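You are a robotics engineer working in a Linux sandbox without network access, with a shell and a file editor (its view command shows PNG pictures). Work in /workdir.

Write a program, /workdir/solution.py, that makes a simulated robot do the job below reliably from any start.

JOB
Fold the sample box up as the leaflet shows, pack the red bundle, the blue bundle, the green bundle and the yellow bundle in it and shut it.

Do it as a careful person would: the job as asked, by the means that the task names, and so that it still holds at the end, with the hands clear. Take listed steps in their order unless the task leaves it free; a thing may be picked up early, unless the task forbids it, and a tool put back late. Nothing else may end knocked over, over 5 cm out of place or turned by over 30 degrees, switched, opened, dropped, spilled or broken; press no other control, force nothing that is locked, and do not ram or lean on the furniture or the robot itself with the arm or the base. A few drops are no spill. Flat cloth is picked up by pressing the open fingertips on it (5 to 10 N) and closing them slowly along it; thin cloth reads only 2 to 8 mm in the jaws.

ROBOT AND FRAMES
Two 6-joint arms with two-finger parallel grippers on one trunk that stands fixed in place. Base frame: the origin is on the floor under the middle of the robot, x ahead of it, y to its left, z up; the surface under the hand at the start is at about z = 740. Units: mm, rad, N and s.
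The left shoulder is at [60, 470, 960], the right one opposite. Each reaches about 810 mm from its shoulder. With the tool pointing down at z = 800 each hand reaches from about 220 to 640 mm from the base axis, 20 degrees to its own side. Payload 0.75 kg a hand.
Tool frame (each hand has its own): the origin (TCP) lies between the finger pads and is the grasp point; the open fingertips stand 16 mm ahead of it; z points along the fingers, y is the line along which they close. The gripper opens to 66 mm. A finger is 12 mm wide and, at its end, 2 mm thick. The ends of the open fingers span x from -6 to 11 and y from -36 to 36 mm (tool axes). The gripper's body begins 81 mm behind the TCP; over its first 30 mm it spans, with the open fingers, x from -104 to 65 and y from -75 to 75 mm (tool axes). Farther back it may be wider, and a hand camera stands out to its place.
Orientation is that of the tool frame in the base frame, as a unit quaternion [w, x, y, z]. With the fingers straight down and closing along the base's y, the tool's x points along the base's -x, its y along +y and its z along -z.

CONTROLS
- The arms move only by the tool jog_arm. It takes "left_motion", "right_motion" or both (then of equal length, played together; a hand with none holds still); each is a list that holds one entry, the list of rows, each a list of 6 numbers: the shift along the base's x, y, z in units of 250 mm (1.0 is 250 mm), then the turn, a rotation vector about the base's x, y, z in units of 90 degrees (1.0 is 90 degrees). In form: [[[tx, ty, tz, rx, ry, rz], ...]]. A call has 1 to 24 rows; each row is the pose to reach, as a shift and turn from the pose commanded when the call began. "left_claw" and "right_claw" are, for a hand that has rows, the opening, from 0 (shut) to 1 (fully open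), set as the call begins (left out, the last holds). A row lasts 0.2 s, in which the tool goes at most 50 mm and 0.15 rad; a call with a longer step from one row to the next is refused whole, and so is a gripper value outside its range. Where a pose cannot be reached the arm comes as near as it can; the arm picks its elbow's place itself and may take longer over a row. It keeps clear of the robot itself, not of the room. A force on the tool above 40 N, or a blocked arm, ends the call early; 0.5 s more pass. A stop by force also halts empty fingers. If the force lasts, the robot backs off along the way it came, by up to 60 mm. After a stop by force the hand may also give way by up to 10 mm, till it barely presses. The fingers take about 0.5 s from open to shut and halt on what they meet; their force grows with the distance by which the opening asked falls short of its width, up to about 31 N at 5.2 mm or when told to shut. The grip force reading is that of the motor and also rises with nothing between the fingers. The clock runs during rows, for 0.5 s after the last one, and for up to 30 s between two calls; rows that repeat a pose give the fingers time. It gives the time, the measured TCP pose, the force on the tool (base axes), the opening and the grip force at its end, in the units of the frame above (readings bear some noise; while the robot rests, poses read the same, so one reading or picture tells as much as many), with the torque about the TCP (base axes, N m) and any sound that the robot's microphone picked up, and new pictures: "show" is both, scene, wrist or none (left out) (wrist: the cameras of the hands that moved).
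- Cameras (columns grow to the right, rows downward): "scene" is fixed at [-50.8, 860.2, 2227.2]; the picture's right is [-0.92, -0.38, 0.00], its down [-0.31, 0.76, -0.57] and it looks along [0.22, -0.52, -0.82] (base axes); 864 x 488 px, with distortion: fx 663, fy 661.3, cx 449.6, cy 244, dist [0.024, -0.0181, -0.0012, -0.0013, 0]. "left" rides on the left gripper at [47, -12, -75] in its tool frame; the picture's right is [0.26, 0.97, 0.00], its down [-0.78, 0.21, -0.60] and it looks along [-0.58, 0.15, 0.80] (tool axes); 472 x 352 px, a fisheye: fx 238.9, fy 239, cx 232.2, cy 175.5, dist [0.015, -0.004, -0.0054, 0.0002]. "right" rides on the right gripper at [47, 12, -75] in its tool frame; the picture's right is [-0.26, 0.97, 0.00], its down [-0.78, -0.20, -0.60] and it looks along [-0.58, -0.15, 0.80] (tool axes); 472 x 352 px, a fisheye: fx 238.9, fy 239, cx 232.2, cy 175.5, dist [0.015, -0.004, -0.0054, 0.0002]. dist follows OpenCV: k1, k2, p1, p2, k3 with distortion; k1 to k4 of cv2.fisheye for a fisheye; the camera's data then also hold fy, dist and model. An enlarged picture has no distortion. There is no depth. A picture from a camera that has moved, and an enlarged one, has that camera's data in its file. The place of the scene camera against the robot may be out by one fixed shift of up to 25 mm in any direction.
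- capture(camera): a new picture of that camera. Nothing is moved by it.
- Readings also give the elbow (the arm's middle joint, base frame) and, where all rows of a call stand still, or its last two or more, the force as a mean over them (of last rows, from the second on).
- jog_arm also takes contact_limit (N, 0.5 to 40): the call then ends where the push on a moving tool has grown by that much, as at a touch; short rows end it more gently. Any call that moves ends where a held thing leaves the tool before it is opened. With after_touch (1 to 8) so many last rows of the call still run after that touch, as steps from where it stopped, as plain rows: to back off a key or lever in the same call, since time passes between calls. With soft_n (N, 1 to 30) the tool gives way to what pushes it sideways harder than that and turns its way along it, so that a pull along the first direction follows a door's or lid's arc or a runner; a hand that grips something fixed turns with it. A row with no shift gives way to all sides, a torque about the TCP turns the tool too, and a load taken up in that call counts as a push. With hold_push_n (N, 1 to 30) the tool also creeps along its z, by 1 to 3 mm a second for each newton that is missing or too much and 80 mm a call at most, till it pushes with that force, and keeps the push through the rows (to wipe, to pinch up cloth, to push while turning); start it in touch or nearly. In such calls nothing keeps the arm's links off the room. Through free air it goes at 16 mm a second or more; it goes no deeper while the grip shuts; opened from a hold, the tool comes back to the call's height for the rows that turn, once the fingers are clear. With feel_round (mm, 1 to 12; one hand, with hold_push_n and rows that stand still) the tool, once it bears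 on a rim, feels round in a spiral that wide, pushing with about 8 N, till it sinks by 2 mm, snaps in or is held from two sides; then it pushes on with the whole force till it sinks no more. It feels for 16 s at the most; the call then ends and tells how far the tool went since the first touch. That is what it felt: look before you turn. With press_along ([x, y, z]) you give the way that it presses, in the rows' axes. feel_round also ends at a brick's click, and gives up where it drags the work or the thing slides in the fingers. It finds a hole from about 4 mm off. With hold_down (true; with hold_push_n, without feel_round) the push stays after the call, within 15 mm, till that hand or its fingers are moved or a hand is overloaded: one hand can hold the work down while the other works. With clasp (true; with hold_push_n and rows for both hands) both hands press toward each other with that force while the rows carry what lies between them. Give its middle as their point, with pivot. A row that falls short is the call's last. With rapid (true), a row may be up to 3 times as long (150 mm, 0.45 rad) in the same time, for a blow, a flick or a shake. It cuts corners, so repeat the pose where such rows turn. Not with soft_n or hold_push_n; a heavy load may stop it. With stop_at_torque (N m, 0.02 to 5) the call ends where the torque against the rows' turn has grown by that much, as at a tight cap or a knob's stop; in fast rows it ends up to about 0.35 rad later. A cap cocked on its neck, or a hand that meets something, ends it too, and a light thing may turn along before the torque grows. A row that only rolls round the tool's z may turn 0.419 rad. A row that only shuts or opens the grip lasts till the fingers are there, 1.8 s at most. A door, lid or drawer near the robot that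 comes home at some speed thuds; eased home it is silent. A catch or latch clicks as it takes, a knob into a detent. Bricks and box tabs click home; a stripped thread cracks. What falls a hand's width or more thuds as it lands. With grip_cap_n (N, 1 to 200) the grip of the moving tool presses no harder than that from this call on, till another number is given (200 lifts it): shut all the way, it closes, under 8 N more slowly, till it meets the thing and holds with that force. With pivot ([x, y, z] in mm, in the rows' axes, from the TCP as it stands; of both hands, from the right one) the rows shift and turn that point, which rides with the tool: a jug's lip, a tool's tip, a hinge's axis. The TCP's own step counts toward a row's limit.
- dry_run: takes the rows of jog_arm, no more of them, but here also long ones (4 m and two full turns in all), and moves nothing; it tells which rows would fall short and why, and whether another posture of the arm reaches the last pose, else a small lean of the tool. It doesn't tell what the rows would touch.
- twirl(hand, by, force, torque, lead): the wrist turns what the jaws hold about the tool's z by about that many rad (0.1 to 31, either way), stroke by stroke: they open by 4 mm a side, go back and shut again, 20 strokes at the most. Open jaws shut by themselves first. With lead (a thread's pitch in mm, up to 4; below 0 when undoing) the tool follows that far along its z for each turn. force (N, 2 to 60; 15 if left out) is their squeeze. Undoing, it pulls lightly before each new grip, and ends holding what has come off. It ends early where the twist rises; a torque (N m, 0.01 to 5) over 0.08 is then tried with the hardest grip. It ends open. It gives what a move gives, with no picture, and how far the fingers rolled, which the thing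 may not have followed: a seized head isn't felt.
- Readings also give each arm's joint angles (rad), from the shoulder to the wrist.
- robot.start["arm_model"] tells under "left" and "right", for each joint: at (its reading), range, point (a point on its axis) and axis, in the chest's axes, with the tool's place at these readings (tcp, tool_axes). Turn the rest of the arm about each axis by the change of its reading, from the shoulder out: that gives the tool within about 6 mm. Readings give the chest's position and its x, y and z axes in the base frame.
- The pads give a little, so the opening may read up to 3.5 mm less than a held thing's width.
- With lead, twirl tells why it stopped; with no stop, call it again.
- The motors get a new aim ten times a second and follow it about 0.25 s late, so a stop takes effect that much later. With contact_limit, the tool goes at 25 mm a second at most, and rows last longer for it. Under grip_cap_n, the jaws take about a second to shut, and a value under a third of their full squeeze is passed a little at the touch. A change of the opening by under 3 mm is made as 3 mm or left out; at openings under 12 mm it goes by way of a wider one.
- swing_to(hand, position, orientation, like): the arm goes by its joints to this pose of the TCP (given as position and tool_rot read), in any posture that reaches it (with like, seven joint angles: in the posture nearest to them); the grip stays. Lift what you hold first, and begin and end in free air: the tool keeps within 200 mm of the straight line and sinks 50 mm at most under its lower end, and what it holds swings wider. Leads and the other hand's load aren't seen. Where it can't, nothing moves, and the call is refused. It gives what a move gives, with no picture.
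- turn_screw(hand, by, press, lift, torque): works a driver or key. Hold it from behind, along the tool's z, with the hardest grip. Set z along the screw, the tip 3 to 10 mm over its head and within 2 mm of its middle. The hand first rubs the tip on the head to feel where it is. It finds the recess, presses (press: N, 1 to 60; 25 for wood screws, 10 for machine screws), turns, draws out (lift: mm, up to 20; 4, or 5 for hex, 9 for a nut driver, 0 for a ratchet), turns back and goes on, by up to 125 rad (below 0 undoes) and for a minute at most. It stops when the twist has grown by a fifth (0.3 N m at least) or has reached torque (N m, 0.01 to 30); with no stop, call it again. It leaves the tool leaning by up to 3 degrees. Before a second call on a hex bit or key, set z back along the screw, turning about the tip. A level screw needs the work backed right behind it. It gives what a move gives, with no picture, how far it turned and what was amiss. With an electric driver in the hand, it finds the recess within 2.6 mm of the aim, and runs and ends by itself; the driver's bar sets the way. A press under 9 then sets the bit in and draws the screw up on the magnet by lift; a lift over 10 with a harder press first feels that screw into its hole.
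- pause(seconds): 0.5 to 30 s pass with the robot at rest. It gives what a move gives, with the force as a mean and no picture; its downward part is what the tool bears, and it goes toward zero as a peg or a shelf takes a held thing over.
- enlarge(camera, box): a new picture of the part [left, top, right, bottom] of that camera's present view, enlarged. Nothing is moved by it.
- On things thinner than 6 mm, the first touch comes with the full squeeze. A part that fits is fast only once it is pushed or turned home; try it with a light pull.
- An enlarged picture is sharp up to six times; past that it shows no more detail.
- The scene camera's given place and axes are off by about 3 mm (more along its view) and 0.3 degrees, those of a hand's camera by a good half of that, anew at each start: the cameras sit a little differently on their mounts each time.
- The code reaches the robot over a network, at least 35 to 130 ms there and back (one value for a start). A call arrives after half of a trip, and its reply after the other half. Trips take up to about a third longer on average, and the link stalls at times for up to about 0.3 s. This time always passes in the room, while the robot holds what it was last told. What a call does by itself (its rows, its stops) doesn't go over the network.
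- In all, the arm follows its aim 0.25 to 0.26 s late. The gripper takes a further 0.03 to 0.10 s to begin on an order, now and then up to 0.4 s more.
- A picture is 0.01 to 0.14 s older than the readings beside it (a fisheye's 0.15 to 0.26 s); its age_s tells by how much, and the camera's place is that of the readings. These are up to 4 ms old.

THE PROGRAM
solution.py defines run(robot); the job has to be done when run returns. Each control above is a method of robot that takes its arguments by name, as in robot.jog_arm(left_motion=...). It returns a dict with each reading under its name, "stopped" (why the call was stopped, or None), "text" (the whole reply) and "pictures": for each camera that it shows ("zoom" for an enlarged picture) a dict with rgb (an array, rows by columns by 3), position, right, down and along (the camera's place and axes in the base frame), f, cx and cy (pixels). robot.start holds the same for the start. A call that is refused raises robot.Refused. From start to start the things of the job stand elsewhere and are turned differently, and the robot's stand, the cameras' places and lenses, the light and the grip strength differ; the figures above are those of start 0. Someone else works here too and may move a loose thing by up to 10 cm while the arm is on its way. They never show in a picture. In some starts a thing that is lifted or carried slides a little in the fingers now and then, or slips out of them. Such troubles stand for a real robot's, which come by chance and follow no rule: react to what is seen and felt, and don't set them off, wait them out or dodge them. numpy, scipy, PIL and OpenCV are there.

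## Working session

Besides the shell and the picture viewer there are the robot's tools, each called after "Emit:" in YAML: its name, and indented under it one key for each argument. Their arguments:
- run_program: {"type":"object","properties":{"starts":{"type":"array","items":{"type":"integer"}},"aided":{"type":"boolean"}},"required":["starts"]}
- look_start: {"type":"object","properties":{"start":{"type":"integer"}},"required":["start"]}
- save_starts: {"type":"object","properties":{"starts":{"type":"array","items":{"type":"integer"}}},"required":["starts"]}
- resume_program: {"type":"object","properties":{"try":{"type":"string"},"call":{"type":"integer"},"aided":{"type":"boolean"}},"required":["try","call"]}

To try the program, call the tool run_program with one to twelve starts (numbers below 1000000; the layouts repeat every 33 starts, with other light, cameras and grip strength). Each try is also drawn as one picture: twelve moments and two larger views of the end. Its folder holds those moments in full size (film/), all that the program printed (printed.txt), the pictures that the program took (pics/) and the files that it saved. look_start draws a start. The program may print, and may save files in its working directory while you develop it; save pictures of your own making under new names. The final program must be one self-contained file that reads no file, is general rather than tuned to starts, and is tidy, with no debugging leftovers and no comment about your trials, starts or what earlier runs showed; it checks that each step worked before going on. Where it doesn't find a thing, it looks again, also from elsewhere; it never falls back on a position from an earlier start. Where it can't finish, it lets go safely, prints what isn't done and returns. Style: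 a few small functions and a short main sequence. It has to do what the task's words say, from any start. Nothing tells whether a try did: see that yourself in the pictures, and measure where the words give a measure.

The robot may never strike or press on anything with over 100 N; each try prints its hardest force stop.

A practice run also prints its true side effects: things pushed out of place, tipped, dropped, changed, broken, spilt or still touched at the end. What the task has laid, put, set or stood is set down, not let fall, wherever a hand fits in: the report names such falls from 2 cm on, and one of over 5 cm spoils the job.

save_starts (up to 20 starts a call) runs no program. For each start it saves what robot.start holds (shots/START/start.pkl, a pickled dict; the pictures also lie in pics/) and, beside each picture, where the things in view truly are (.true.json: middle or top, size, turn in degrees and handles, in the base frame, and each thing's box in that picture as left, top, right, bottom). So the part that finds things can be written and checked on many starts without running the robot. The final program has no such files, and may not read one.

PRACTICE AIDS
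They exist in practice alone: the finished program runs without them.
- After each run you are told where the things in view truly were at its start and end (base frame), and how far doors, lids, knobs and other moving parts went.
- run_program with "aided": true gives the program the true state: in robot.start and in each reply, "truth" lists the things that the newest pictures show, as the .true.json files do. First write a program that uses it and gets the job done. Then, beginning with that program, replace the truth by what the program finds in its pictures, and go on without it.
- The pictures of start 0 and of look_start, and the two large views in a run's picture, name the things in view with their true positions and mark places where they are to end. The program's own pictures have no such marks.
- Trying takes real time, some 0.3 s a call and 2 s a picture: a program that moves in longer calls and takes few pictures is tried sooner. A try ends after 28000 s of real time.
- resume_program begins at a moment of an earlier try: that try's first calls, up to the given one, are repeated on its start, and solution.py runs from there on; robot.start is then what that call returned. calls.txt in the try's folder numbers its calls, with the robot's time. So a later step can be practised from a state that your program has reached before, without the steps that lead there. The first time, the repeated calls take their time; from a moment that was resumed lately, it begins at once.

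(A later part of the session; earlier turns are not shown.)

```bash
cd /workdir/dev; ls; wc -l *.py; cat mk.sh mkr.sh pr.sh; cat base.py model.py arm.py
```

```text
aid.py
arm.py
base.py
c1.py
cal0.py
dbg.py
e1.py
e10.py
e11.py
e12.py
e13.py
e14.py
e15.py
e16.py
e17.py
e18.py
e19.py
e2.py
e20.py
e21.py
e22.py
e23.py
e3.py
e4.py
e5.py
e6.py
e7.py
e8.py
e9.py
fit0.py
k1.py
kin.py
lib0.py
mk.sh
mkr.sh
model.py
o1.py
off.py
old
ops.py
pr.sh
prs.sh
see.py
sheet.py
top.py
tr.py
v1.py
v2.py
v3.py
v4.py
v5.py
viz.py
   14 aid.py
  101 arm.py
   14 base.py
   12 c1.py
   27 cal0.py
   76 dbg.py
   18 e1.py
   38 e10.py
   12 e11.py
   10 e12.py
    8 e13.py
   16 e14.py
   11 e15.py
   10 e16.py
    5 e17.py
    7 e18.py
   11 e19.py
   27 e2.py
    5 e20.py
    9 e21.py
    4 e22.py
   10 e23.py
   19 e3.py
   15 e4.py
   15 e5.py
   27 e6.py
   26 e7.py
   30 e8.py
   12 e9.py
   38 fit0.py
   16 k1.py
   24 kin.py
   81 lib0.py
   74 model.py
   12 o1.py
    5 off.py
  197 ops.py
   92 see.py
    8 sheet.py
   12 top.py
    8 tr.py
   18 v1.py
   13 v2.py
   16 v3.py
   11 v4.py
   17 v5.py
   22 viz.py
 1253 total
#!/bin/bash
cd /workdir/dev; cat "$@" > ../solution.py; python3 -m py_compile ../solution.py
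#!/bin/bash
# usage: mkr.sh (checkpointfile | run:call) files...
cd /workdir/dev; ck=$1; shift; cat "$@" > ../solution.py
python3 - "$ck" >> ../solution.py <<'P'
import base64,sys,pickle,glob
c=sys.argv[1]
if ':' in c:
    r,n=c.split(':'); b=[l[3] for l in pickle.load(open(glob.glob('../runs/%s*'%r)[0]+'/log.pkl','rb')) if l[2]==int(n)][0]
else: b=open(c,'rb').read()
print('CK=%r'%base64.b64encode(b))
P
python3 -m py_compile ../solution.py
#!/bin/bash
d=$(ls -d /workdir/runs/* | tail -${1:-1} | head -1); echo $d; cut -c1-${2:-260} $d/out.txt
import numpy as np, cv2
from scipy.spatial.transform import Rotation
TABLE=740.
UP=np.array([0,0,1.])
def A(*a): return np.array(a,float)
def unit(v): return np.asarray(v,float)/np.linalg.norm(v)
def rv(R): return Rotation.from_matrix(R).as_rotvec()
def Rv(v): return Rotation.from_rotvec(v).as_matrix()
def Rx(a): return Rv([np.radians(a),0,0])
def Ry(a): return Rv([0,np.radians(a),0])
def Rz(a): return Rv([0,0,np.radians(a)])
def sind(a): return np.sin(np.radians(a))
def cosd(a): return np.cos(np.radians(a))
DOWN=np.diag([-1.,1,-1])
def mirrored(half): return half+[(-x,y) for x,y in half[::-1]]
def blank_panels():
    P={'base':(None,(0,0),(0,1),mirrored([(96.5,-91.6),(96.5,91.6)])),
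       'FW':('base',(0,-91.6),(0,-1),mirrored([(98,-140.6),(98,-97),(96.5,-91.6)])),
       'WT':('FW',(0,-140.6),(0,-1),mirrored([(94,-147.5),(94,-140.6)])),
       'IW':('WT',(0,-147.5),(0,-1),mirrored([(36,-194.3),(37,-196),(70,-196),(71,-194.3),(91,-194.3),(94,-147.5)])),
       'BW':('base',(0,91.6),(0,1),mirrored([(96.5,91.6),(96.5,140.6)])),
       'LD':('BW',(0,140.6),(0,1),mirrored([(92.6,140.6),(92.6,313.6)])),
       'FL':('LD',(0,313.6),(0,1),mirrored([(87.3,313.6),(75.7,354.3)]))}
    for n,s in(('R',1),('L',-1)):
        side=lambda pts:[(s*x,y) for x,y in pts][::s]
        P[n+'S']=('base',(s*96.5,0),(s,0),side([(96.5,-88.8),(145.8,-88.8),(145.8,88.8),(96.5,88.8)]))
        P[n+'F']=(n+'S',(s*122,-88.1),(0,-1),side([(99.7,-148.3),(133.8,-148.3),(143.6,-128.5),(143.6,-88.8),(99.7,-88.8)]))
        P[n+'B']=(n+'S',(s*122,88.1),(0,1),side([(99.7,88.8),(143.6,88.8),(143.6,125),(133.8,144.7),(99.7,144.7)]))
        P[n+'W']=('LD',(s*92.1,227),(s,0),side([(92.6,147.4),(101,149),(109,154),(117,163),(124,175),(133,192),(133,291),(92.6,307.3)]))
    return P
PANELS=blank_panels(); NAMES=list(PANELS); HINGES=NAMES[1:]
SLOTS=[[(s*x,y) for x,y in [(35,-87.4),(35,-82.8),(71.5,-82.8),(71.5,-87.4)]][::s] for s in(1,-1)]
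def panel_frames(ang):
    F={'base':(np.eye(3),np.array([0,0,1.5]))}
    for n in HINGES:
        parent,pivot,out,_=PANELS[n]; R,t=F[parent]; c=np.array([*pivot,0.])
        Q=Rv(np.cross([*out,0],UP)*np.radians(ang.get(n,0)))
        F[n]=(R@Q,t+R@(c-Q@c))
    return F
def inside(poly,xy):
    a=np.array(poly,float); b=np.roll(a,-1,0); x,y=xy[:,:1],xy[:,1:2]
    cross=((a[:,1]>y)!=(b[:,1]>y))&(x<(b[:,0]-a[:,0])*(y-a[:,1])/(b[:,1]-a[:,1]+1e-12)+a[:,0])
    return cross.sum(1)%2==1
def edge_samples(step=5):
    S=[]
    for k,n in enumerate(NAMES):
        for poly in [PANELS[n][3]]+(SLOTS if n=='base' else []):
            for a,b in zip(poly,poly[1:]+poly[:1]):
                a,b=np.array(a,float),np.array(b,float); L=np.linalg.norm(b-a)
                if L<4.7: continue
                d=(b-a)/L; m=max(1,int(L/step))
                for u in (np.arange(m)+.5)/m:
                    p=a+(b-a)*u; o=np.array([d[1],-d[0]])
                    joined=any(inside(PANELS[j][3],(p+o*0.8)[None])[0] for j in NAMES if j!=n and(PANELS[j][0]==n or PANELS[n][0]==j))
                    if not joined: S.append((k,*p,*o))
    return np.array(S)
EDGES=edge_samples()
def carried(n): return [n]+[d for c in HINGES if PANELS[c][0]==n for d in carried(c)]
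MOVES=np.array([[n in carried(h) for h in HINGES] for n in NAMES])
def outline(ang,eye):
    """visible silhouette samples: panel, point, outward normal, tangent, whether card lies behind"""
    F=panel_frames(ang); k=EDGES[:,0].astype(int)
    R=np.array([F[n][0] for n in NAMES])[k]; t=np.array([F[n][1] for n in NAMES])[k]
    P=np.einsum('nij,nj->ni',R[:,:,:2],EDGES[:,1:3])+t; O=np.einsum('nij,nj->ni',R[:,:,:2],EDGES[:,3:5]); N=R[:,:,2]
    v=eye-P; face=np.sign((v*N).sum(1)); cut=np.sign((v*O).sum(1))
    P=P-N*(1.5*face*cut)[:,None]; T=np.cross(N,O)
    v=eye-P; W=np.cross(T,v); W/=np.linalg.norm(W,axis=1)[:,None]
    W*=np.sign((W*(O*0.5-N*(0.5*face*cut)[:,None])).sum(1))[:,None]
    hidden=np.zeros(len(P),bool); backed=hidden.copy()
    for j,n in enumerate(NAMES):
        Rj,tj=F[n]; e=(eye-tj)@Rj
        for off in(0.7,2.5):
            Q=(P+W*off-tj)@Rj; s=(e[2]-1.5*np.sign(e[2]))/(e[2]-Q[:,2]+1e-9)
            hit=inside(PANELS[n][3],e[:2]+(Q[:,:2]-e[:2])*s[:,None])&(s>0)&(k!=j)
            hidden|=hit&(s<1.004); backed|=hit
    m=~hidden
    return k[m],P[m],W[m],T[m],backed[m]
class Box:
    """Where the box stands and how far each crease is folded. side is -1 where its lid points to the robot's left: the frame is then mirrored."""
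    def __init__(self,place,side=1):
        self.side=side; self.put(place); self.ang={n:0. for n in HINGES}
    def put(self,place):
        self.place=A(*place); self.o=A(place[0],place[1],TABLE); self.B=Rv(UP*place[2])*[self.side,1,1]
    def at(self,p,R,force=(0,0,0)):
        """A fingertip pose and push, from the box's frame to the base frame."""
        return self.world(A(*p)),self.B@R*[1,self.side,1],self.B@A(*force)
    def world(self,p): return self.o+p@self.B.T
    def local(self,p): return (p-self.o)@self.B
JOINTS=[0,1,3,4,5,6]
TIP=16.
STIFF=A(60,200,175,60,60,15)
FRICTION=A(4,11.5,9,3,2.7,5)/1000
SAG=A(0,36,31,70,70,0)/1e6
class Failed(Exception): pass
class Arm:
    def __init__(self,name,start):
        m=start['arm_model'][name]; chest=A(0,0,start['chest position'][2])
        self.name=name; self.q0=A(*m['at'])[JOINTS]; self.limits=A(*m['range'])[JOINTS]
        self.points=A(*m['point'])[JOINTS]+chest; self.axes=[unit(m['axis'][j]) for j in JOINTS]
        self.R0=Rotation.from_matrix(A(*m['tool_axes']).T).as_matrix(); self.p0=A(*m['tcp'])+chest+self.R0[:,2]*TIP
        self.cal=np.zeros(12); self.slip=np.zeros(6); self.force=np.zeros(3); self.trim=np.zeros(6)
        self.q=self.goal=self.sent=self.q0.copy(); self.cast=(0,0)
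    point=np.zeros(3)
    def chain(self,q,point=np.zeros(3)):
        R,t,points,axes=np.eye(3),np.zeros(3),[],[]
        for a,p,d in zip(self.axes,self.points,q-self.q0):
            points.append(R@p+t); axes.append(R@a)
            K=A([0,-a[2],a[1]],[a[2],0,-a[0]],[-a[1],a[0],0]); Q=np.eye(3)+np.sin(d)*K+(1-np.cos(d))*K@K
            t=t+R@(p-Q@p); R=R@Q
        p=R@(self.p0+self.R0@point)+t; axes=np.array(axes)
        return p,R@self.R0,np.vstack([np.cross(axes,p-np.array(points)).T,axes.T])
    def pose(self,q=None):
        p,R,_=self.chain((self.q if q is None else q)+self.cal[:6],self.point)
        return p+self.cal[6:9],R
    def solve(self,p,R,q):
        W=A(1,1,1,100,100,100); q=q+self.cal[:6]
        for _ in range(60):
            pp,RR,J=self.chain(q,self.point); e=np.r_[p-self.cal[6:9]-pp,rv(R@RR.T)]*W
            if np.linalg.norm(e)<0.05: break
            J=J*W[:,None]; d=np.linalg.solve(J.T@J+np.eye(6)*10,J.T@e)
            q=np.clip(q+d*min(1,0.3/np.abs(d).max()),self.limits[:,0]+self.cal[:6]+A(.1,.1,.25,.1,.1,.05),self.limits[:,1]+self.cal[:6]-.05)
        return q-self.cal[:6],np.linalg.norm(e)
    def command(self,q,force):
        self.slip=np.clip(self.slip+(q-self.goal)/0.002,-1,1); self.goal=q; self.force=force
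        p,R,J=self.chain(q); lever=J[2]+np.cross(J[3:].T,-130*R[:,2])[:,2]
        return q+SAG*lever+FRICTION*self.slip+self.chain(q,self.point)[2][:3].T@force/1000/STIFF+self.trim
    def effort(self):
        J=self.chain(self.q)[2][:3]; W=1/(FRICTION*STIFF)
        return self.force+np.linalg.lstsq((J*W).T/1000,(self.trim+self.goal-self.q)*STIFF*W,rcond=None)[0]
    def tcp(self,q):
        p,R,_=self.chain(q); return p-R[:,2]*TIP,R
    def camera(self,pic,q):
        p,R,_=self.chain(q,self.point); pt,Rt=self.pose(q); E=Rt@R.T; c,C=cam_pose(pic)
        return pt+E@(c-p)+Rt@self.cal[9:],E@C
class Rig:
    def __init__(self,robot):
        self.robot=robot; self.arms=[Arm(n,robot.start) for n in('left','right')]; self.read(robot.start); self.heard=[]
    def read(self,reply):
        self.reply=reply
        for a in self.arms: a.q=A(*reply[a.name+'_joint angles'])[JOINTS]
    def call(self,name,**args):
        reply=getattr(self.robot,name)(**args)
        if 'left_joint angles' in reply: self.read(reply)
        return reply
    def swing(self,arm,p,R):
        q=arm.solve(p,R,arm.q)[0]; arm.goal=arm.q; arm.sent=arm.command(q,np.zeros(3)); p,R=arm.tcp(arm.sent)
        x,y,z,w=Rotation.from_matrix(R).as_quat()
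        self.call('swing_to',hand=arm.name,position=p.tolist(),orientation=[w,x,y,z],like=np.insert(arm.sent,2,0).tolist())
    def move(self,paths,step=30.,hold=0,claw=None,**options):
        paths={a:(p if isinstance(p,list) else [p]) for a,p in paths.items()}
        joints={a:[] for a in paths}
        for i in range(max(map(len,paths.values()))):
            legs={a:(*a.pose(a.goal),a.force,*(*path[min(i,len(path)-1)],np.zeros(3))[:3]) for a,path in paths.items()}
            n=int(max(max(np.linalg.norm(p1-p0)/step,np.linalg.norm(rv(R1@R0.T))/0.09,np.linalg.norm(f1-f0)/5) for p0,R0,f0,p1,R1,f1 in legs.values()))+1
            for a,(p0,R0,f0,p1,R1,f1) in legs.items():
                for u in np.arange(1,n+1)/n:
                    q,miss=a.solve(p0+(p1-p0)*u,Rv(rv(R1@R0.T)*u)@R0,a.goal)
                    if miss>6: raise Failed('%s arm cannot reach %s (%.0f)'%(a.name,p1.round(),miss))
                    joints[a].append(a.command(q,f0+(f1-f0)*u))
        return self.play({a:q+q[-1:]*hold for a,q in joints.items()},claw or {},**options)
    def servo(self,paths,gain=0.8,**options):
        for i in range(max(map(len,paths.values()))):
            if not self.move({a:p[min(i,len(p)-1)] for a,p in paths.items()},**options): return False
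            for a in paths: a.trim=a.trim+gain*(a.goal-a.q)
        return True
    def play(self,joints,claw,**options):
        last={a:a.sent for a in joints}; fine={a:[] for a in joints}
        for row in zip(*joints.values()):
            ends=[(a.tcp(last[a]),a.tcp(q)) for a,q in zip(joints,row)]
            n=int(max(max(np.linalg.norm(p1-p0)/47,np.linalg.norm(rv(R1@R0.T))/0.14) for (p0,R0),(p1,R1) in ends))+1
            for a,q in zip(joints,row): fine[a]+=list(np.linspace(last[a],q,n+1)[1:]); last[a]=q
        joints=fine
        for first in range(0,len(next(iter(joints.values()))),24):
            args=dict(options)
            for a,qs in joints.items():
                p0,R0=a.tcp(a.sent); qs=qs[first:first+24]; a.sent=qs[-1]
                args[a.name+'_motion']=[[[*((p-p0)/250).tolist(),*(rv(R@R0.T)/(np.pi/2)).tolist()] for p,R in map(a.tcp,qs)]]
                if a in claw: args[a.name+'_claw']=float(np.clip(claw[a]/66,0,1))
            reply=self.call('jog_arm',**args)
            short=[v for k,v in reply.items() if 'out of reach' in k]
            if reply['stopped'] or short:
                print('   STOP',reply['stopped'],short)
                for a in joints: a.goal=a.q; a.force=np.zeros(3); a.slip=a.slip*0; a.trim=a.trim*0; a.sent=a.command(a.q,a.force)
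                if 'contact_limit' not in options: raise Failed(reply['stopped'] or short[0])
                return False
        return True
    def snap(self,arm):
        pic=self.call('capture',camera=arm.name)['pictures'][arm.name]
        return pic,arm.q.copy()
```

```bash
cd /workdir/dev; cat see.py; cat dbg.py aid.py
```

```text
CELL=5.
GRID=np.stack(np.meshgrid(np.arange(0,900,CELL),np.arange(-800,800,CELL),indexing='ij'),-1)
def cam_pose(pic): return A(*pic['position']),Rotation.from_matrix(np.column_stack([pic['right'],pic['down'],pic['along']])).as_matrix()
def sample(image,uv): return cv2.remap(image,uv[...,0].astype(np.float32),uv[...,1].astype(np.float32),cv2.INTER_LINEAR)
class View:
    """A hand camera's picture, its colours balanced on the mat, with the camera's place and axes."""
    def __init__(self,pic,arm):
        self.pic,self.arm,self.q=pic,arm,arm.q.copy(); self.eye,self.axes=arm.camera(pic,self.q)
        self.log=np.log(cv2.GaussianBlur(pic['rgb'].astype(np.float32),(0,0),0.7)+8)
        hue,warmth=self.log[...,0]-self.log[...,1],self.log[...,1]-self.log[...,2]
        green=(warmth-hue>0.33)&(self.log[...,1]>3.8)
        if green.mean()>0.04: arm.cast=np.median(hue[green])+0.19,np.median(warmth[green])-0.24
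        self.hue,self.warmth=hue-np.float32(arm.cast[0]),warmth-np.float32(arm.cast[1])
        self.card=((self.hue>0.05)&(self.warmth>0.17)).astype(np.float32); self.mat=((self.hue<-0.08)&(self.warmth>0.1)).astype(np.float32)
    def project(self,points):
        """Pixels of base-frame points through the fisheye lens."""
        c=self.pic; d=(points-self.eye)@self.axes; r=np.hypot(d[...,0],d[...,1]); angle=np.arctan2(r,d[...,2])
        scale=angle*np.polyval([*c['dist'][::-1],1],np.minimum(angle**2,1.7))/np.maximum(r,1e-9)
        return d[...,:2]*scale[...,None]*[c['f'],c['fy']]+[c['cx'],c['cy']]
    def from_above(self,image,height=0.):
        """The image laid on GRID, for things at that height over the table."""
        return sample(image,self.project(np.dstack([GRID,np.full(GRID.shape[:2],TABLE+height)])))
    def profiles(self,box):
        """The box's edges in view: panel, point, pixel, outward pixel direction, its rate of shift with the point, whether card lies behind."""
        panel,P,W,T,backed=outline(box.ang,box.local(self.eye)); P=box.world(P); uv=self.project(P)
        G=np.stack([self.project(P+e)-uv for e in np.eye(3)],-1); along=np.einsum('nij,nj->ni',G,T@box.B.T)
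        out=along[:,::-1]*[1,-1]/np.linalg.norm(along,axis=1)[:,None]; out*=np.sign((out*np.einsum('nij,nj->ni',G,W@box.B.T)).sum(1))[:,None]
        seen=(uv>3).all(1)&(uv<A(*self.hue.shape[::-1])-4).all(1)&(np.linalg.norm(along,axis=1)>0.2)
        return [x[seen] for x in(panel,P,uv,out,np.einsum('ni,nij->nj',out,G),backed)]
def shadow(box,eye=A(400,0,1e6)):
    """The cells of GRID that the box hides from an eye."""
    image=np.zeros(GRID.shape[:2],np.uint8)
    for n,(R,t) in panel_frames(box.ang).items():
        P=box.world(A(*PANELS[n][3])@R[:,:2].T+t); P=eye+(P-eye)*((eye[2]-TABLE)/np.maximum(eye[2]-P[:,2:],20))
        cv2.fillPoly(image,[((P[:,:2]-GRID[0,0])[:,::-1]/CELL*8).astype(np.int32)],1,shift=3)
    return image
def search(views,box,turns,span):
    """Move the box, by up to span and by one of the turns, to where its shape best matches the card seen on the mat."""
    start=box.place; n=int(span/CELL); best=-np.inf,start
    maps=[cv2.copyMakeBorder(v.from_above(v.card-v.mat),n,n,n,n,cv2.BORDER_CONSTANT) for v in views]
    for turn in np.radians(turns):
        box.put(start+[0,0,turn]); score=0
        for v,seen in zip(views,maps):
            shape=shadow(box,v.eye); score=score+cv2.matchTemplate(seen,2*shape.astype(np.float32)-cv2.dilate(shape,np.ones((13,13))),cv2.TM_CCORR)
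        if score.max()>best[0]: best=score.max(),start+[*(A(*np.unravel_index(score.argmax(),score.shape))-n)*CELL,turn]
    box.put(best[1])
def rim_offsets(view,uv,out,reach):
    """How far along each direction card gives way to mat, in pixels; nan where it does not."""
    s=np.arange(-reach-2,reach+2.1,0.5); H=sample(view.hue,uv[:,None]+out[:,None]*s[None,:,None]); slope=H[:,3:-5]-H[:,5:-3]; s=s[4:-4]
    score=np.where((H[:,:-8]>0.05)&(H[:,8:]<-0.07),slope,0)*np.exp(-(s/reach)**2); i=score.argmax(1).clip(1,len(s)-2); rows=np.arange(len(i))
    a,b,c=slope[rows,i-1],slope[rows,i],slope[rows,i+1]
    return np.where(score[rows,i]>0.015,s[i]+0.5*np.clip(0.5*(a-c)/(a-2*b+c-1e-9),-1,1),np.nan)
def fit(views,box,box_play,crease_play,camera_play,reaches):
    """Fit the box's place, its creases and the cameras to the card's rim on the mat, each within its play. Gives the misses in pixels and the information matrix."""
    play=np.r_[box_play,box_play,box_play/150,np.radians([crease_play.get(n,0.01) for n in HINGES]),np.tile(np.repeat([camera_play,camera_play/250],3),len(views))]
    prior=np.diag(play**-2.); moved=np.zeros(len(play))
    for reach in reaches:
        J,miss=[],[]; frames=panel_frames(box.ang)
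        pivots=box.world(A(*[frames[n][0]@A(*PANELS[n][1],0)+frames[n][1] for n in HINGES]))
        axes=box.side*A(*[frames[n][0]@np.cross([*PANELS[n][2],0],UP) for n in HINGES])@box.B.T
        for i,v in enumerate(views):
            panel,P,uv,out,rate,backed=v.profiles(box)
            if not len(P): continue
            offset=rim_offsets(v,uv,out,reach); rows=np.zeros((len(P),len(play))); use=~backed&np.isfinite(offset)
            rows[:,:2]=rate[:,:2]; rows[:,2]=np.cross(P-box.o,rate)[:,2]
            rows[:,3:17]=(np.cross(axes,P[:,None]-pivots)*rate[:,None]).sum(2)*MOVES[panel]
            rows[:,17+6*i:23+6*i]=-np.c_[rate,np.cross(P-v.eye,rate)]
            J+=list(rows[use]); miss+=list(offset[use])
        if len(miss)<10: return np.zeros(0),prior
        J,miss=A(*J),A(*miss); x=np.zeros(len(play)); width=max(reach/4,0.6)
        for wide in(3,1,1,1,1):
            weighted=J.T/(width*(1+((miss-J@x)/(width*wide))**2))**2; info=weighted@J+prior; x=np.linalg.solve(info,weighted@miss-prior@moved)
        moved+=x; box.put(box.place+x[:3])
        for n,turn in zip(HINGES,np.degrees(x[3:17])): box.ang[n]+=turn
        for v,shift in zip(views,x[17:].reshape(-1,6)): v.eye,v.axes=v.eye+shift[:3],Rv(shift[3:])@v.axes
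    return np.abs(miss-J@x),info
def evidence(views,box,creases):
    """How well the pictures bear out the edges of the panels that hang on these creases."""
    total=0
    for v in views:
        panel,_,uv,out,_,backed=v.profiles(box); use=MOVES[panel][:,[HINGES.index(n) for n in creases]].any(1)
        if not use.any(): continue
        across=uv[use,None]+out[use,None]*A(-4,-1.5,1.5,4)[:,None]; card,mat,shade=[sample(m,across) for m in(v.card,v.mat,v.log[...,1])]
        rim=card[:,0]*(mat[:,3]-card[:,3])+0.5*card[:,1]*mat[:,2]
        step=card[:,0]*card[:,3]*(np.minimum(np.abs(shade[:,1]-shade[:,2])/0.08,1)-0.3)
        total+=(np.where(backed[use],step,rim)-mat[:,0]).sum()
    return total
def scan(views,box,crease,low,high):
    """Set a crease to the angle in that range that the pictures bear out best."""
    def score(angle):
        box.ang[crease]=angle; return evidence(views,box,[crease])
    best=max(np.arange(low,high+1,3.),key=score); box.ang[crease]=max(best+A(-2,-1,0,1,2),key=score)
import builtins, pickle, base64, time
np.set_printoptions(precision=1, suppress=True, linewidth=200)
def print(*a,**k):
    with open('out.txt','a') as f: builtins.print(*a,file=f)
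SHORT={'right side':'RS','left side':'LS','right front ear':'RF','left front ear':'LF','right back ear':'RB','left back ear':'LB','front wall':'FW','wall top':'WT','inner wall':'IW','back wall':'BW','lid':'LD','right lid wing':'RW','left lid wing':'LW','lid flap':'FL'}
def truth(r):
    T={}
    for t in r.get('truth',[]):
        if t['name']=='sample box': T['box']=(t['centre'],t['yaw'],t['tilt'])
        n=t['name'][11:]
        if n in SHORT: T[SHORT[n]]=t['now']
    return T
HIDE=[]
def tt(r): return ' '.join(f'{k}={v:.0f}' if k!='box' else '%.0f,%.0f,%.0f y%.0f t%.0f'%(*v[0],v[1],v[2]) for k,v in sorted(truth(r).items()) if k=='box' or (abs(v)>0.6 and k not in HIDE))
def true_frame(r):
    c,y,_=truth(r)['box']; ax=[t['axis'] for t in r['truth'] if t['name'] in('sample box front wall',)]
    return A(c[0],c[1],740),Rz(y)
NCALL=[0]; LOG=[]; VERB=[1]; FRAME=[None]
_call=Rig.call
def _c(self,name,**k):
    r=_call(self,name,**k); NCALL[0]+=1
    LOG.append((name,{a:b for a,b in r.items() if a not in('pictures','text')},NCALL[0],pickle.dumps(dict(arms=state(self),n=NCALL[0],extra=getattr(self,'X',{})))))
    snd=[l for l in r.get('text','').split('\n') if 'sound' in l or 'heard' in l or 'click' in l or 'thud' in l]
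    if snd: print('   SOUND',snd)
    if VERB[0] and name=='jog_arm':
        s=''
        for a in self.arms:
            if a.name+'_motion' in k:
                p=a.pose()[0]; e=p-a.pose(a.goal)[0]; F=A(*r[a.name+'_contact_force'])
                if FRAME[0] is not None: o,B=FRAME[0]; p=(p-o)@B; e=e@B; F=F@B
                s+='%s %.1f,%.1f,%.1f e %.1f,%.1f,%.1f F %.0f,%.0f,%.0f w%.0f  '%(a.name[0],*p,*e,*F,r[a.name+'_gripper_width'])
                if a.trim.any(): s+='T %.1f,%.1f,%.1f  '%tuple(a.effort()@(FRAME[0][1] if FRAME[0] else np.eye(3)))
        print(NCALL[0],s,'|',tt(r))
    return r
Rig.call=_c
def state(g): return {a.name:{k:getattr(a,k) for k in vars(a)} for a in g.arms}
def checkpoint(g,tag,**extra):
    pickle.dump(dict(arms=state(g),n=NCALL[0],extra=extra),open(f'ck_{tag}.pkl','wb')); print('CHECKPOINT',tag,'call',NCALL[0])
def restore(robot):
    d=pickle.loads(base64.b64decode(CK)); g=Rig.__new__(Rig); g.robot=robot; g.arms=[]; g.heard=[]
    for n in('left','right'):
        a=Arm.__new__(Arm); vars(a).update(d['arms'][n]); g.arms.append(a)
    if 'left_joint angles' in robot.start: g.read(robot.start)
    else: g.reply=robot.start
    NCALL[0]=d['n']; g.X=d['extra']
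    return g,d['extra']
def save(): pickle.dump(LOG,open('log.pkl','wb'))
def ang(g,n): return truth(g.reply).get(n)

T0=time.time()
def guarded(f):
    def run(robot):
        try: f(robot)
        except (Failed,AssertionError) as e: print('FAILED',repr(e))
        finally: save(); print('wall',round(time.time()-T0),'calls',NCALL[0])
    return run
PARTS=[((-25,25),(-75,75),(-115,-90)),((40,62),(-35,35),(-108,-88)),((-117,-45),(-21,21),(-152,-112)),((-30,30),(-40,40),(-215,-115)),((-12,15),(-45,45),(-90,-45))]
PTS=np.array([[x,y,z] for b in PARTS for x in np.linspace(*b[0],4) for y in np.linspace(*b[1],7) for z in np.linspace(*b[2],4)])
def clearance(g):
    F=[]
    for a in g.arms:
        p,R=a.pose(); F.append((p-R@a.point,R))
    best=1e9
    for (p,R),(q,Q) in(F,F[::-1]):
        X=(PTS@R.T+p-q)@Q
        for b in PARTS:
            b=np.array(b); best=min(best,np.linalg.norm(X-np.clip(X,b[:,0],b[:,1]),axis=1).min())
    return best
_c2=Rig.call
def _c3(self,name,**k):
    r=_c2(self,name,**k)
    if name=='jog_arm':
        c=clearance(self)
        if c<10: print('   CLOSE',NCALL[0],round(c))
    return r
Rig.call=_c3
def aided_look(g,box,arms=('left',)):
    def look():
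        for n in arms: g.call('capture',camera=n)
        T=truth(g.reply)
        if 'box' in T:
            if 'gauge' not in g.X: g.X['gauge']=box.v[:2]-T['box'][0][:2]
            box.place([*(T['box'][0][:2]+g.X['gauge']),np.radians(T['box'][1])])
        for n in HINGES:
            if n in T: box.ang[n]=T[n]
        FRAME[0]=(box.o,box.B); g.X['box']=(box.v,box.ang,box.most)
    return look
def resumed(robot):
    g,X=restore(robot); box=Box(X['box'][0]); box.ang,box.most=X['box'][1:]; FRAME[0]=(box.o,box.B)
    return g,box,aided_look(g,box)
```

```bash
cd /workdir/dev; cat ops.py
```

```text
FRONT=np.array([[0,-1,0],[-1,0,0],[0,0,-1.]]).T
class Box:
    def __init__(self,xyyaw):
        self.place(xyyaw); self.ang={n:0. for n in HINGES}; self.most=dict(self.ang)
    def place(self,v): self.v=A(*v); self.o,self.B=A(v[0],v[1],TABLE),Rv(UP*v[2])
    def at(self,p,R,f=(0,0,0)): return self.o+self.B@A(*p),self.B@R,self.B@A(*f)
    def hinge(self,n,along):
        """pivot point, outward direction, inward normal and axis of a crease"""
        parent,pivot,out,_=PANELS[n]; R,t=panel_frames(self.ang)[parent]; u=A(*out,0)
        c=A(along,pivot[1],0) if out[1] else A(pivot[0],along,0)
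        return R@c+t,R@u,R[:,2],R@np.cross(u,UP)
def hand(arm,lean=0,yaw=0):
    s=1 if arm.name=='left' else -1
    return Rx(s*lean)@Rz(yaw+90-90*s)@FRONT
def finger(arm,R,toward,width):
    """control the lower tip corner of the finger that lies in the given direction"""
    arm.point=A(2.5-4.5*np.clip(R[2,0]*10,-1,1),np.sign(R[:,1]@toward)*width/2,0)
REACH={'S':49.3,'W':41,'L':40.7}
def seq(*ps): return {a:[p[a] for p in ps] for a in ps[0]}
def drag(g,box,spots,goal,N=6):
    """spots: arm -> (x, y) on a flat part"""
    for a in spots: a.point=A(2.5,0,0)
    def poses(b,z,push=0,pull=None): 
        out={a:b.at((*spots[a],z),hand(a,10),(0,0,-push)) for a in spots}
        return {a:(p,R,f+(pull[a] if pull else 0)) for a,(p,R,f) in out.items()}
    g.move(seq(poses(box,70),poses(box,12)),claw={a:0 for a in spots},grip_cap_n=200)
    g.move(seq(poses(box,3),poses(box,3,N)),step=10)
    end=Box(goal); way={a:poses(end,3)[a][0]-poses(box,3)[a][0] for a in spots}; pull={a:0.6*N*w/max(np.linalg.norm(w),2) for a,w in way.items()}
    g.move(seq(poses(box,3,N,pull),poses(end,3,N,pull)),step=12)
    g.move(seq(poses(end,3,N),poses(end,3),poses(end,70)),step=20)
    box.place(goal)
def ratchet(g,box,jobs,roll,look):
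    """jobs: arm -> (panel, along, R, r)"""
    spot={}; press={a:13. for a in jobs}
    def poses(z,tilt,load=0,pull=0):
        out={}
        for a,(n,along,R,r) in jobs.items():
            c,u,_,h=box.hinge(n,along); p=spot.get(a,c-u*11); p=A(p[0],p[1],z)
            out[a]=box.at(p,Rv(h*(np.radians(tilt)-3.5/(r+14)))@R,-load*press[a]*UP-pull*u)
        return out
    def jaws(more): return {a:j[3]+more for a,j in jobs.items()}
    def pivot(w):
        for a,(n,along,R,r) in jobs.items():
            finger(a,R,-box.hinge(n,along)[1],w[a]); spot[a]=(a.pose(a.goal)[0]-box.o)@box.B
    def widths(more): return {a:g.reply[a.name+'_gripper_width']+more for a in jobs}
    def show(tag): return str(tag)+' '+' '.join('%s w%.0f F%.0f a%s'%(j[0],widths(0)[a],g.reply[a.name+'_contact_force'][2],ang(g,j[0])) for a,j in jobs.items())+' | '
    pivot(jaws(16.7)); spot.clear()
    g.move(poses(70,0),claw=jaws(16.7),grip_cap_n=200,step=20); look()
    g.move(seq(poses(20,0),poses(8,0),poses(2.5,0),poses(2.5,0,1)),step=15)
    pivot(jaws(9))
    g.move(poses(2.5,0,1),claw=jaws(-14),grip_cap_n=13,hold=4); log=show('shut')
    for tilts in((1,1),(2,3),(5,8),(12,16,20),(24,28),(roll,)):
        for a in jobs: press[a]=np.clip(press[a]+0.6*(24.5-g.reply[a.name+'_contact_force'][2]),12,28)
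        if tilts[0]>20: pivot(widths(3))
        g.move(seq(*[poses(2.5,t,1,min(t,3)) for t in tilts]))
        if tilts[0]>10: log+=show(tilts[-1])
    g.call('pause',seconds=3)
    g.move(poses(2.5,roll/2,.6))
    g.move(seq(poses(4,roll/2),poses(14,roll/2)),claw=widths(12))
    g.move(poses(70,0),step=15); look(); print(log+show('rest'))
    for j in jobs.values(): box.most[j[0]]=roll+2
def panel_axes(ang,n,along):
    """point on the crease, direction away from it and inner normal of a panel"""
    _,pivot,out,_=PANELS[n]; R,t=panel_frames(ang)[n]
    return R@(A(along,pivot[1],0) if out[1] else A(pivot[0],along,0))+t,R@A(*out,0),R[:,2]
def edge_contact(ang,n,along,r,depth=13):
    """where a fingertip's inner face stands that pushes a panel by its edge, and the push for unit torque"""
    c,d,w=panel_axes(ang,n,along)
    if w[2]<0.11: return c+(r-depth)*d-1.5*w,w/(r-depth)
    e=c+r*d-1.5*w; u=unit(d*[1,1,0]); depth=min(depth,e[2]-4)
    push=unit(-u+UP*min(0.3,w[2]))
    return e-depth*UP-0.114*depth*u,push/(r*max(push@w,0.6))
def side_of(arm): return -1 if arm.name=='left' else 1
def stage(g,box,goals,claw=None,gap=90,height=95):
    """bring the hands over their places, keeping each on its own side meanwhile; goals: arm -> (point, R)"""
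    paths={}
    for a,(p,R) in goals.items():
        q,Q=a.pose(a.goal); q=(q-box.o)@box.B; Q=box.B.T@Q; h=max(height,p[2]); back=A(0,side_of(a)*gap,0)
        paths[a]=[box.at(q,Q),box.at((*q[:2],max(q[2],h)),Q),box.at(A(*q[:2],max(q[2],h))+back,Q),box.at(A(*p[:2],h)+back,R),box.at((*p[:2],h),R)]
    g.move({a:p[:2] for a,p in paths.items()},step=20)
    g.move({a:p[2:] for a,p in paths.items()},claw=claw,grip_cap_n=200,step=30)
def tips(arm,R): arm.point=A(2.5-4.5*np.clip(R[2,0]*10,-1,1),0,0)
def hold(g,box,arm,x,y,R,N=16):
    g.move({arm:box.at((x,y,15),R)},step=25)
    g.move({arm:[box.at((x,y,3),R),box.at((x,y,3),R,(0,0,-N))]},step=10)
def rise(g,*arms,z=90):
    paths={}
    for a in arms:
        p,R=a.pose(a.goal); paths[a]=[(p,R),(A(p[0],p[1],max(p[2],TABLE+z)),R)]
    g.move(paths,step=20)
def fold(g,box,arm,contact,R,start,top,torque,stride=16,wait=4,most=2.2):
    """push a panel round its crease; contact(angle) gives the finger's place and the push for unit torque"""
    angles=np.arange(start-4,top+25,1.); places=np.array([contact(a)[0] for a in angles])
    p,f=contact(start); back=-8*unit(f*[1,1,0])
    g.move({arm:[box.at(A(*(p+back)[:2],p[2]+60),R),box.at(p+back,R)]},step=15)
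    now=start; tau=torque; log=''
    for i in range(22):
        aim=min(now+stride,top); p,f=contact(aim)
        g.move({arm:box.at(p,R,f*tau*min(1,(aim-start)/(0.7*start+10)))},step=8)
        here=(arm.pose()[0]-box.o)@box.B; now=max(start,angles[np.linalg.norm(places-here,axis=1).argmin()])
        log+='%d:%d t%d; '%(aim,now,tau)
        if now>top-2.5 or tau>=most*torque: break
        if i: tau=np.clip(tau+0.25*((p-here)@unit(f))/np.linalg.norm(f),0.4*torque,(most if aim==top else 1.3)*torque)
    g.call('pause',seconds=wait); print(log,tt(g.reply))
    g.move({arm:[box.at(contact(a)[0],R,contact(a)[1]*tau*l) for a,l in zip(np.linspace(now,now*0.45,8),np.linspace(1,-1,8).clip(0))]},step=12)
    return now
def fold_edge(g,box,P,H,n,along,r,RP,RH,spot,top,torque=200):
    contact=lambda a:edge_contact({**box.ang,n:a},n,along,r)
    finger(P,RP,A(*PANELS[n][2],0),40); tips(H,RH); start=box.ang[n]
    stage(g,box,{P:(contact(start)[0],RP),H:(A(*spot,0),RH)},claw={P:40,H:50})
    hold(g,box,H,*spot,RH)
    fold(g,box,P,contact,RP,start,top,torque); rise(g,P,z=100); rise(g,H,z=100)
def fold_ear(g,box,P,H,n,RP,RH,spot,top=150,torque=80):
    s=np.sign(PANELS[n][1][0]); start=box.ang[n]
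    def contact(a,tau=0,back=0):
        c,d,w=panel_axes({**box.ang,n:a},n,s*110); p=c+42*d-(1.5+4.5*abs(w[1])+back)*w; p[2]=max(p[2],15)
        return box.at(p,RP,w*tau/42)
    def use(toward): finger(P,RP,A(toward,0,0),62); P.point[0]=2.5
    use(s); tips(H,RH); first=contact(start,0,9)
    stage(g,box,{P:((first[0]-box.o)@box.B,RP),H:(A(*spot,0),RH)},claw={P:62,H:50})
    hold(g,box,H,*spot,RH)
    g.move({P:first},step=15)
    g.move({P:[contact(a,torque) for a in np.linspace(start,50,6)]},step=6  )
    g.move({P:[contact(a,torque) for a in np.linspace(50,92,5)]},step=6); g.call('pause',seconds=1.5  )
    g.move({P:[contact(75),contact(55),contact(35,0,5)]},step=12); print(tt(g.reply))
    p=contact(35,0,5)[0]; p=(p-box.o)@box.B; p[1]=np.sign(p[1])*156; g.move({P:box.at(p,RP)},step=12)
    use(-s); p[0]=s*64
    g.move({P:[box.at(p,RP),contact(50,0,6),contact(65,torque*.3),contact(80,torque*.5),contact(95,torque*.6)]},step=10  )
    g.move({P:[contact(a,torque*.7) for a in np.linspace(105,top,5)]},step=6); g.call('pause',seconds=3  )
    g.move({P:[contact(a) for a in np.linspace(top-10,75,5)]},step=10)
    p=(P.pose(P.goal)[0]-box.o)@box.B; e=np.sign(p[1]); g.move({P:box.at((p[0],p[1],62),RP)},step=20); use(s)
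    g.move({P:[box.at((s*112,e*45,62),RP),box.at((s*108,e*45,36),RP),box.at((s*95.5,e*45,36),RP,(-2*s,0,0)),box.at((s*95.5,e*45,36),RP,(-2*s,0,0))]},step=12); print(tt(g.reply))
    g.move({P:box.at((s*110,e*45,36),RP)},step=8)
    rise(g,P,z=100); rise(g,H,z=100)
def lift_front(g,box,P,H,RP,RH,spot):
    def shape(a): return {'FW':np.interp(a,(17,45,135),(0,5,86)),'WT':np.interp(a,(17,45),(0,9)),'IW':np.interp(a,(17,45),(17,31))}
    contact=lambda a:edge_contact(shape(a),'IW',-25,46.8)
    finger(P,RP,A(0,-1,0),56); tips(H,RH)
    stage(g,box,{P:(contact(17)[0],RP),H:(A(*spot,0),RH)},claw={P:56,H:30})
    hold(g,box,H,*spot,RH)
    p,f=contact(17); g.move({P:box.at(p-A(0,8,0),RP)},step=15); g.move({P:box.at(p,RP,A(0,4,0))},step=5); print(tt(g.reply))
    for part in(np.arange(17,90,8),np.arange(95,136,8)):
        g.move({P:[box.at(contact(a)[0],RP,contact(a)[1]*np.interp(a,(17,130),(130,100))) for a in part]},step=8); VERB[0] or print(part[-1],tt(g.reply))
    g.call('pause',seconds=3)
    g.move({P:[box.at(contact(a)[0],RP) for a in np.arange(125,60,-12)]},step=12)
    rise(g,P,z=110)
def roll_front(g,box,P,RP):
    def contact(fw,wt,iw,r,tau,tilt=0,more=(0,0,0)):
        c,d,w=panel_axes({'FW':fw,'WT':wt,'IW':iw},'IW',-25); return box.at(c+r*d-2.5*w,Rx(tilt)@RP,w*tau/(r+6)+more)
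    finger(P,RP,A(0,1,0),62)
    fw,wt,iw=[box.ang[n] for n in('FW','WT','IW')]
    p,R,_=contact(fw,wt,iw,18,0,30); out=box.B@A(0,-1,0)
    g.move({P:[(p+out*45+UP*55,R),(p+out*30,R)]},claw={P:62},step=15)
    for part in([(fw,wt,iw,18,0,30),(70,8,26,18,60,30),(86,10,30,18,90,25)],[(88,25,38,17,180,20),(88,40,44,16,200,15)],[(88,55,46,15,220,8),(88,70,46,15,220)],[(89,85,46,15,220)],[(89,85,46,28,200),(89,85,50,39,200)]):
        g.move({P:[contact(*c) for c in part]},step=6,hold=3); VERB[0] or print(part[-1],tt(g.reply))
    for iw,w in((52,50),(55,38),(60,28),(70,20),(80,14),(90,0)):
        finger(P,RP,A(0,1,0),max(w,9))
        g.move({P:contact(90,88,iw,37,200*(w>30),0,-UP*4)},claw={P:w},step=8,hold=2)
    g.call('pause',seconds=2); print(g.reply['left_grasp_force'],tt(g.reply))
    g.move({P:P.pose(P.goal)},claw={P:25},hold=2); print(tt(g.reply))
    rise(g,P,z=110)
def lift_lid(g,box,P,H,spot):
    def grip(a,f=0,up=0):
        c,d,w=panel_axes({'BW':min(a,88),'LD':min(a/3,10)+max(a-88,0),'RW':90},'RW',232)
        return box.at(c+(17+up)*d,hand(P,30-0.62*a),f*d)
    RH=hand(H,35); P.point=A(2.5,0,0); tips(H,RH)
    stage(g,box,{P:((grip(0)[0]-box.o)@box.B,hand(P,30)),H:(A(*spot,0),RH)},claw={P:30,H:50},gap=0)
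    hold(g,box,H,*spot,RH)
    g.move({P:grip(0)},step=15); g.move({P:grip(0)},claw={P:0},hold=3)
    for part in(range(5,46,5),range(50,91,5)): g.move({P:[grip(a,1.5) for a in part]},step=15)
    g.call('pause',seconds=3); print(tt(g.reply))
    g.move({P:[grip(a) for a in range(80,45,-10)]},step=15); g.move({P:grip(50)},claw={P:30},hold=2)
    g.move({P:grip(50,0,45)},step=15); print(tt(g.reply))
def shut_lid(g,box,P,H):
    def push(a,f=0,r=None):
        bw=min(a-3,89); c,d,w=panel_axes({'BW':bw,'LD':a-bw},'LD',15); lean=np.interp(a,(60,150),(55,40)); r=r or np.interp(a,(120,160),(155,125))
        off=1.5+max(0,(173-r)*np.tan(np.radians(109-lean-a)))*(a<80)
        return box.at(c+r*d-off*w,hand(P,lean),f*w*(a>50))
    def tuck(y,z,f=0,down=0): return box.at((0,y,z),RH,(0,f,-down))
    def stop(y=91.5,z=42): return box.at((0,y,z),hand(P,50))
    RH=hand(H,35); tips(H,RH); P.point=A(-2,0,0)
    first=push(18,r=200)
    stage(g,box,{P:((first[0]-box.o)@box.B+A(0,0,140),hand(P,55)),H:(A(-35,-88,0),RH)},claw={P:50,H:40},gap=0,height=110)
    g.move({H:box.at((-35,-88,62),RH)},step=20); g.move({H:[box.at((-35,-88,52),RH),box.at((-35,-88,52),RH,(0,0,-10))]},step=8)
    g.move({P:[first,push(18)]},step=20)
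    g.move({P:[push(a,1.5) for a in range(25,131,7)]},step=18)
    g.move({H:[box.at(p,RH) for p in((-35,-88,54),(-35,-100,62),(-20,-150,100))]},step=20)
    RH=hand(H,48,90); finger(H,RH,-UP,30); H.point[0]=2.5; g.move({H:tuck(-140,115)},claw={H:30})
    g.move({P:[push(a,1.5) for a in range(135,161,5)]},step=15)
    g.move({H:[tuck(-100,108),tuck(-86,96)]},step=12); g.call('capture',camera='scene'); print(tt(g.reply))
    g.move({P:[push(145,0,125),stop(60,130),stop(115,80),stop(110)]},step=25); g.move({P:stop()},step=8)
    for t in((-85,88,1.5),(-83,80,2),(-80,75,2.5),(-78,71,3),(-78,65,3,1),(-78,58,3,1)):
        g.move({H:tuck(*t),P:stop()},step=6,hold=1)
    g.move({H:[tuck(-95,62),tuck(-110,85),tuck(-100,110),tuck(-62,110)],P:stop()},step=20); g.call('capture',camera='scene'); print(tt(g.reply))
    g.move({H:[tuck(-62,70),tuck(-62,54,0,4),tuck(-62,53,0,10)]},step=10,hold=15); g.call('capture',camera='scene'); print(tt(g.reply))
    g.move({H:[tuck(-62,54),tuck(-62,130)],P:[stop(110),stop(130,130)]},step=10);  g.call('capture',camera='scene'); print(tt(g.reply))
    g.call('pause',seconds=20); g.call('capture',camera='scene'); print(tt(g.reply))
```

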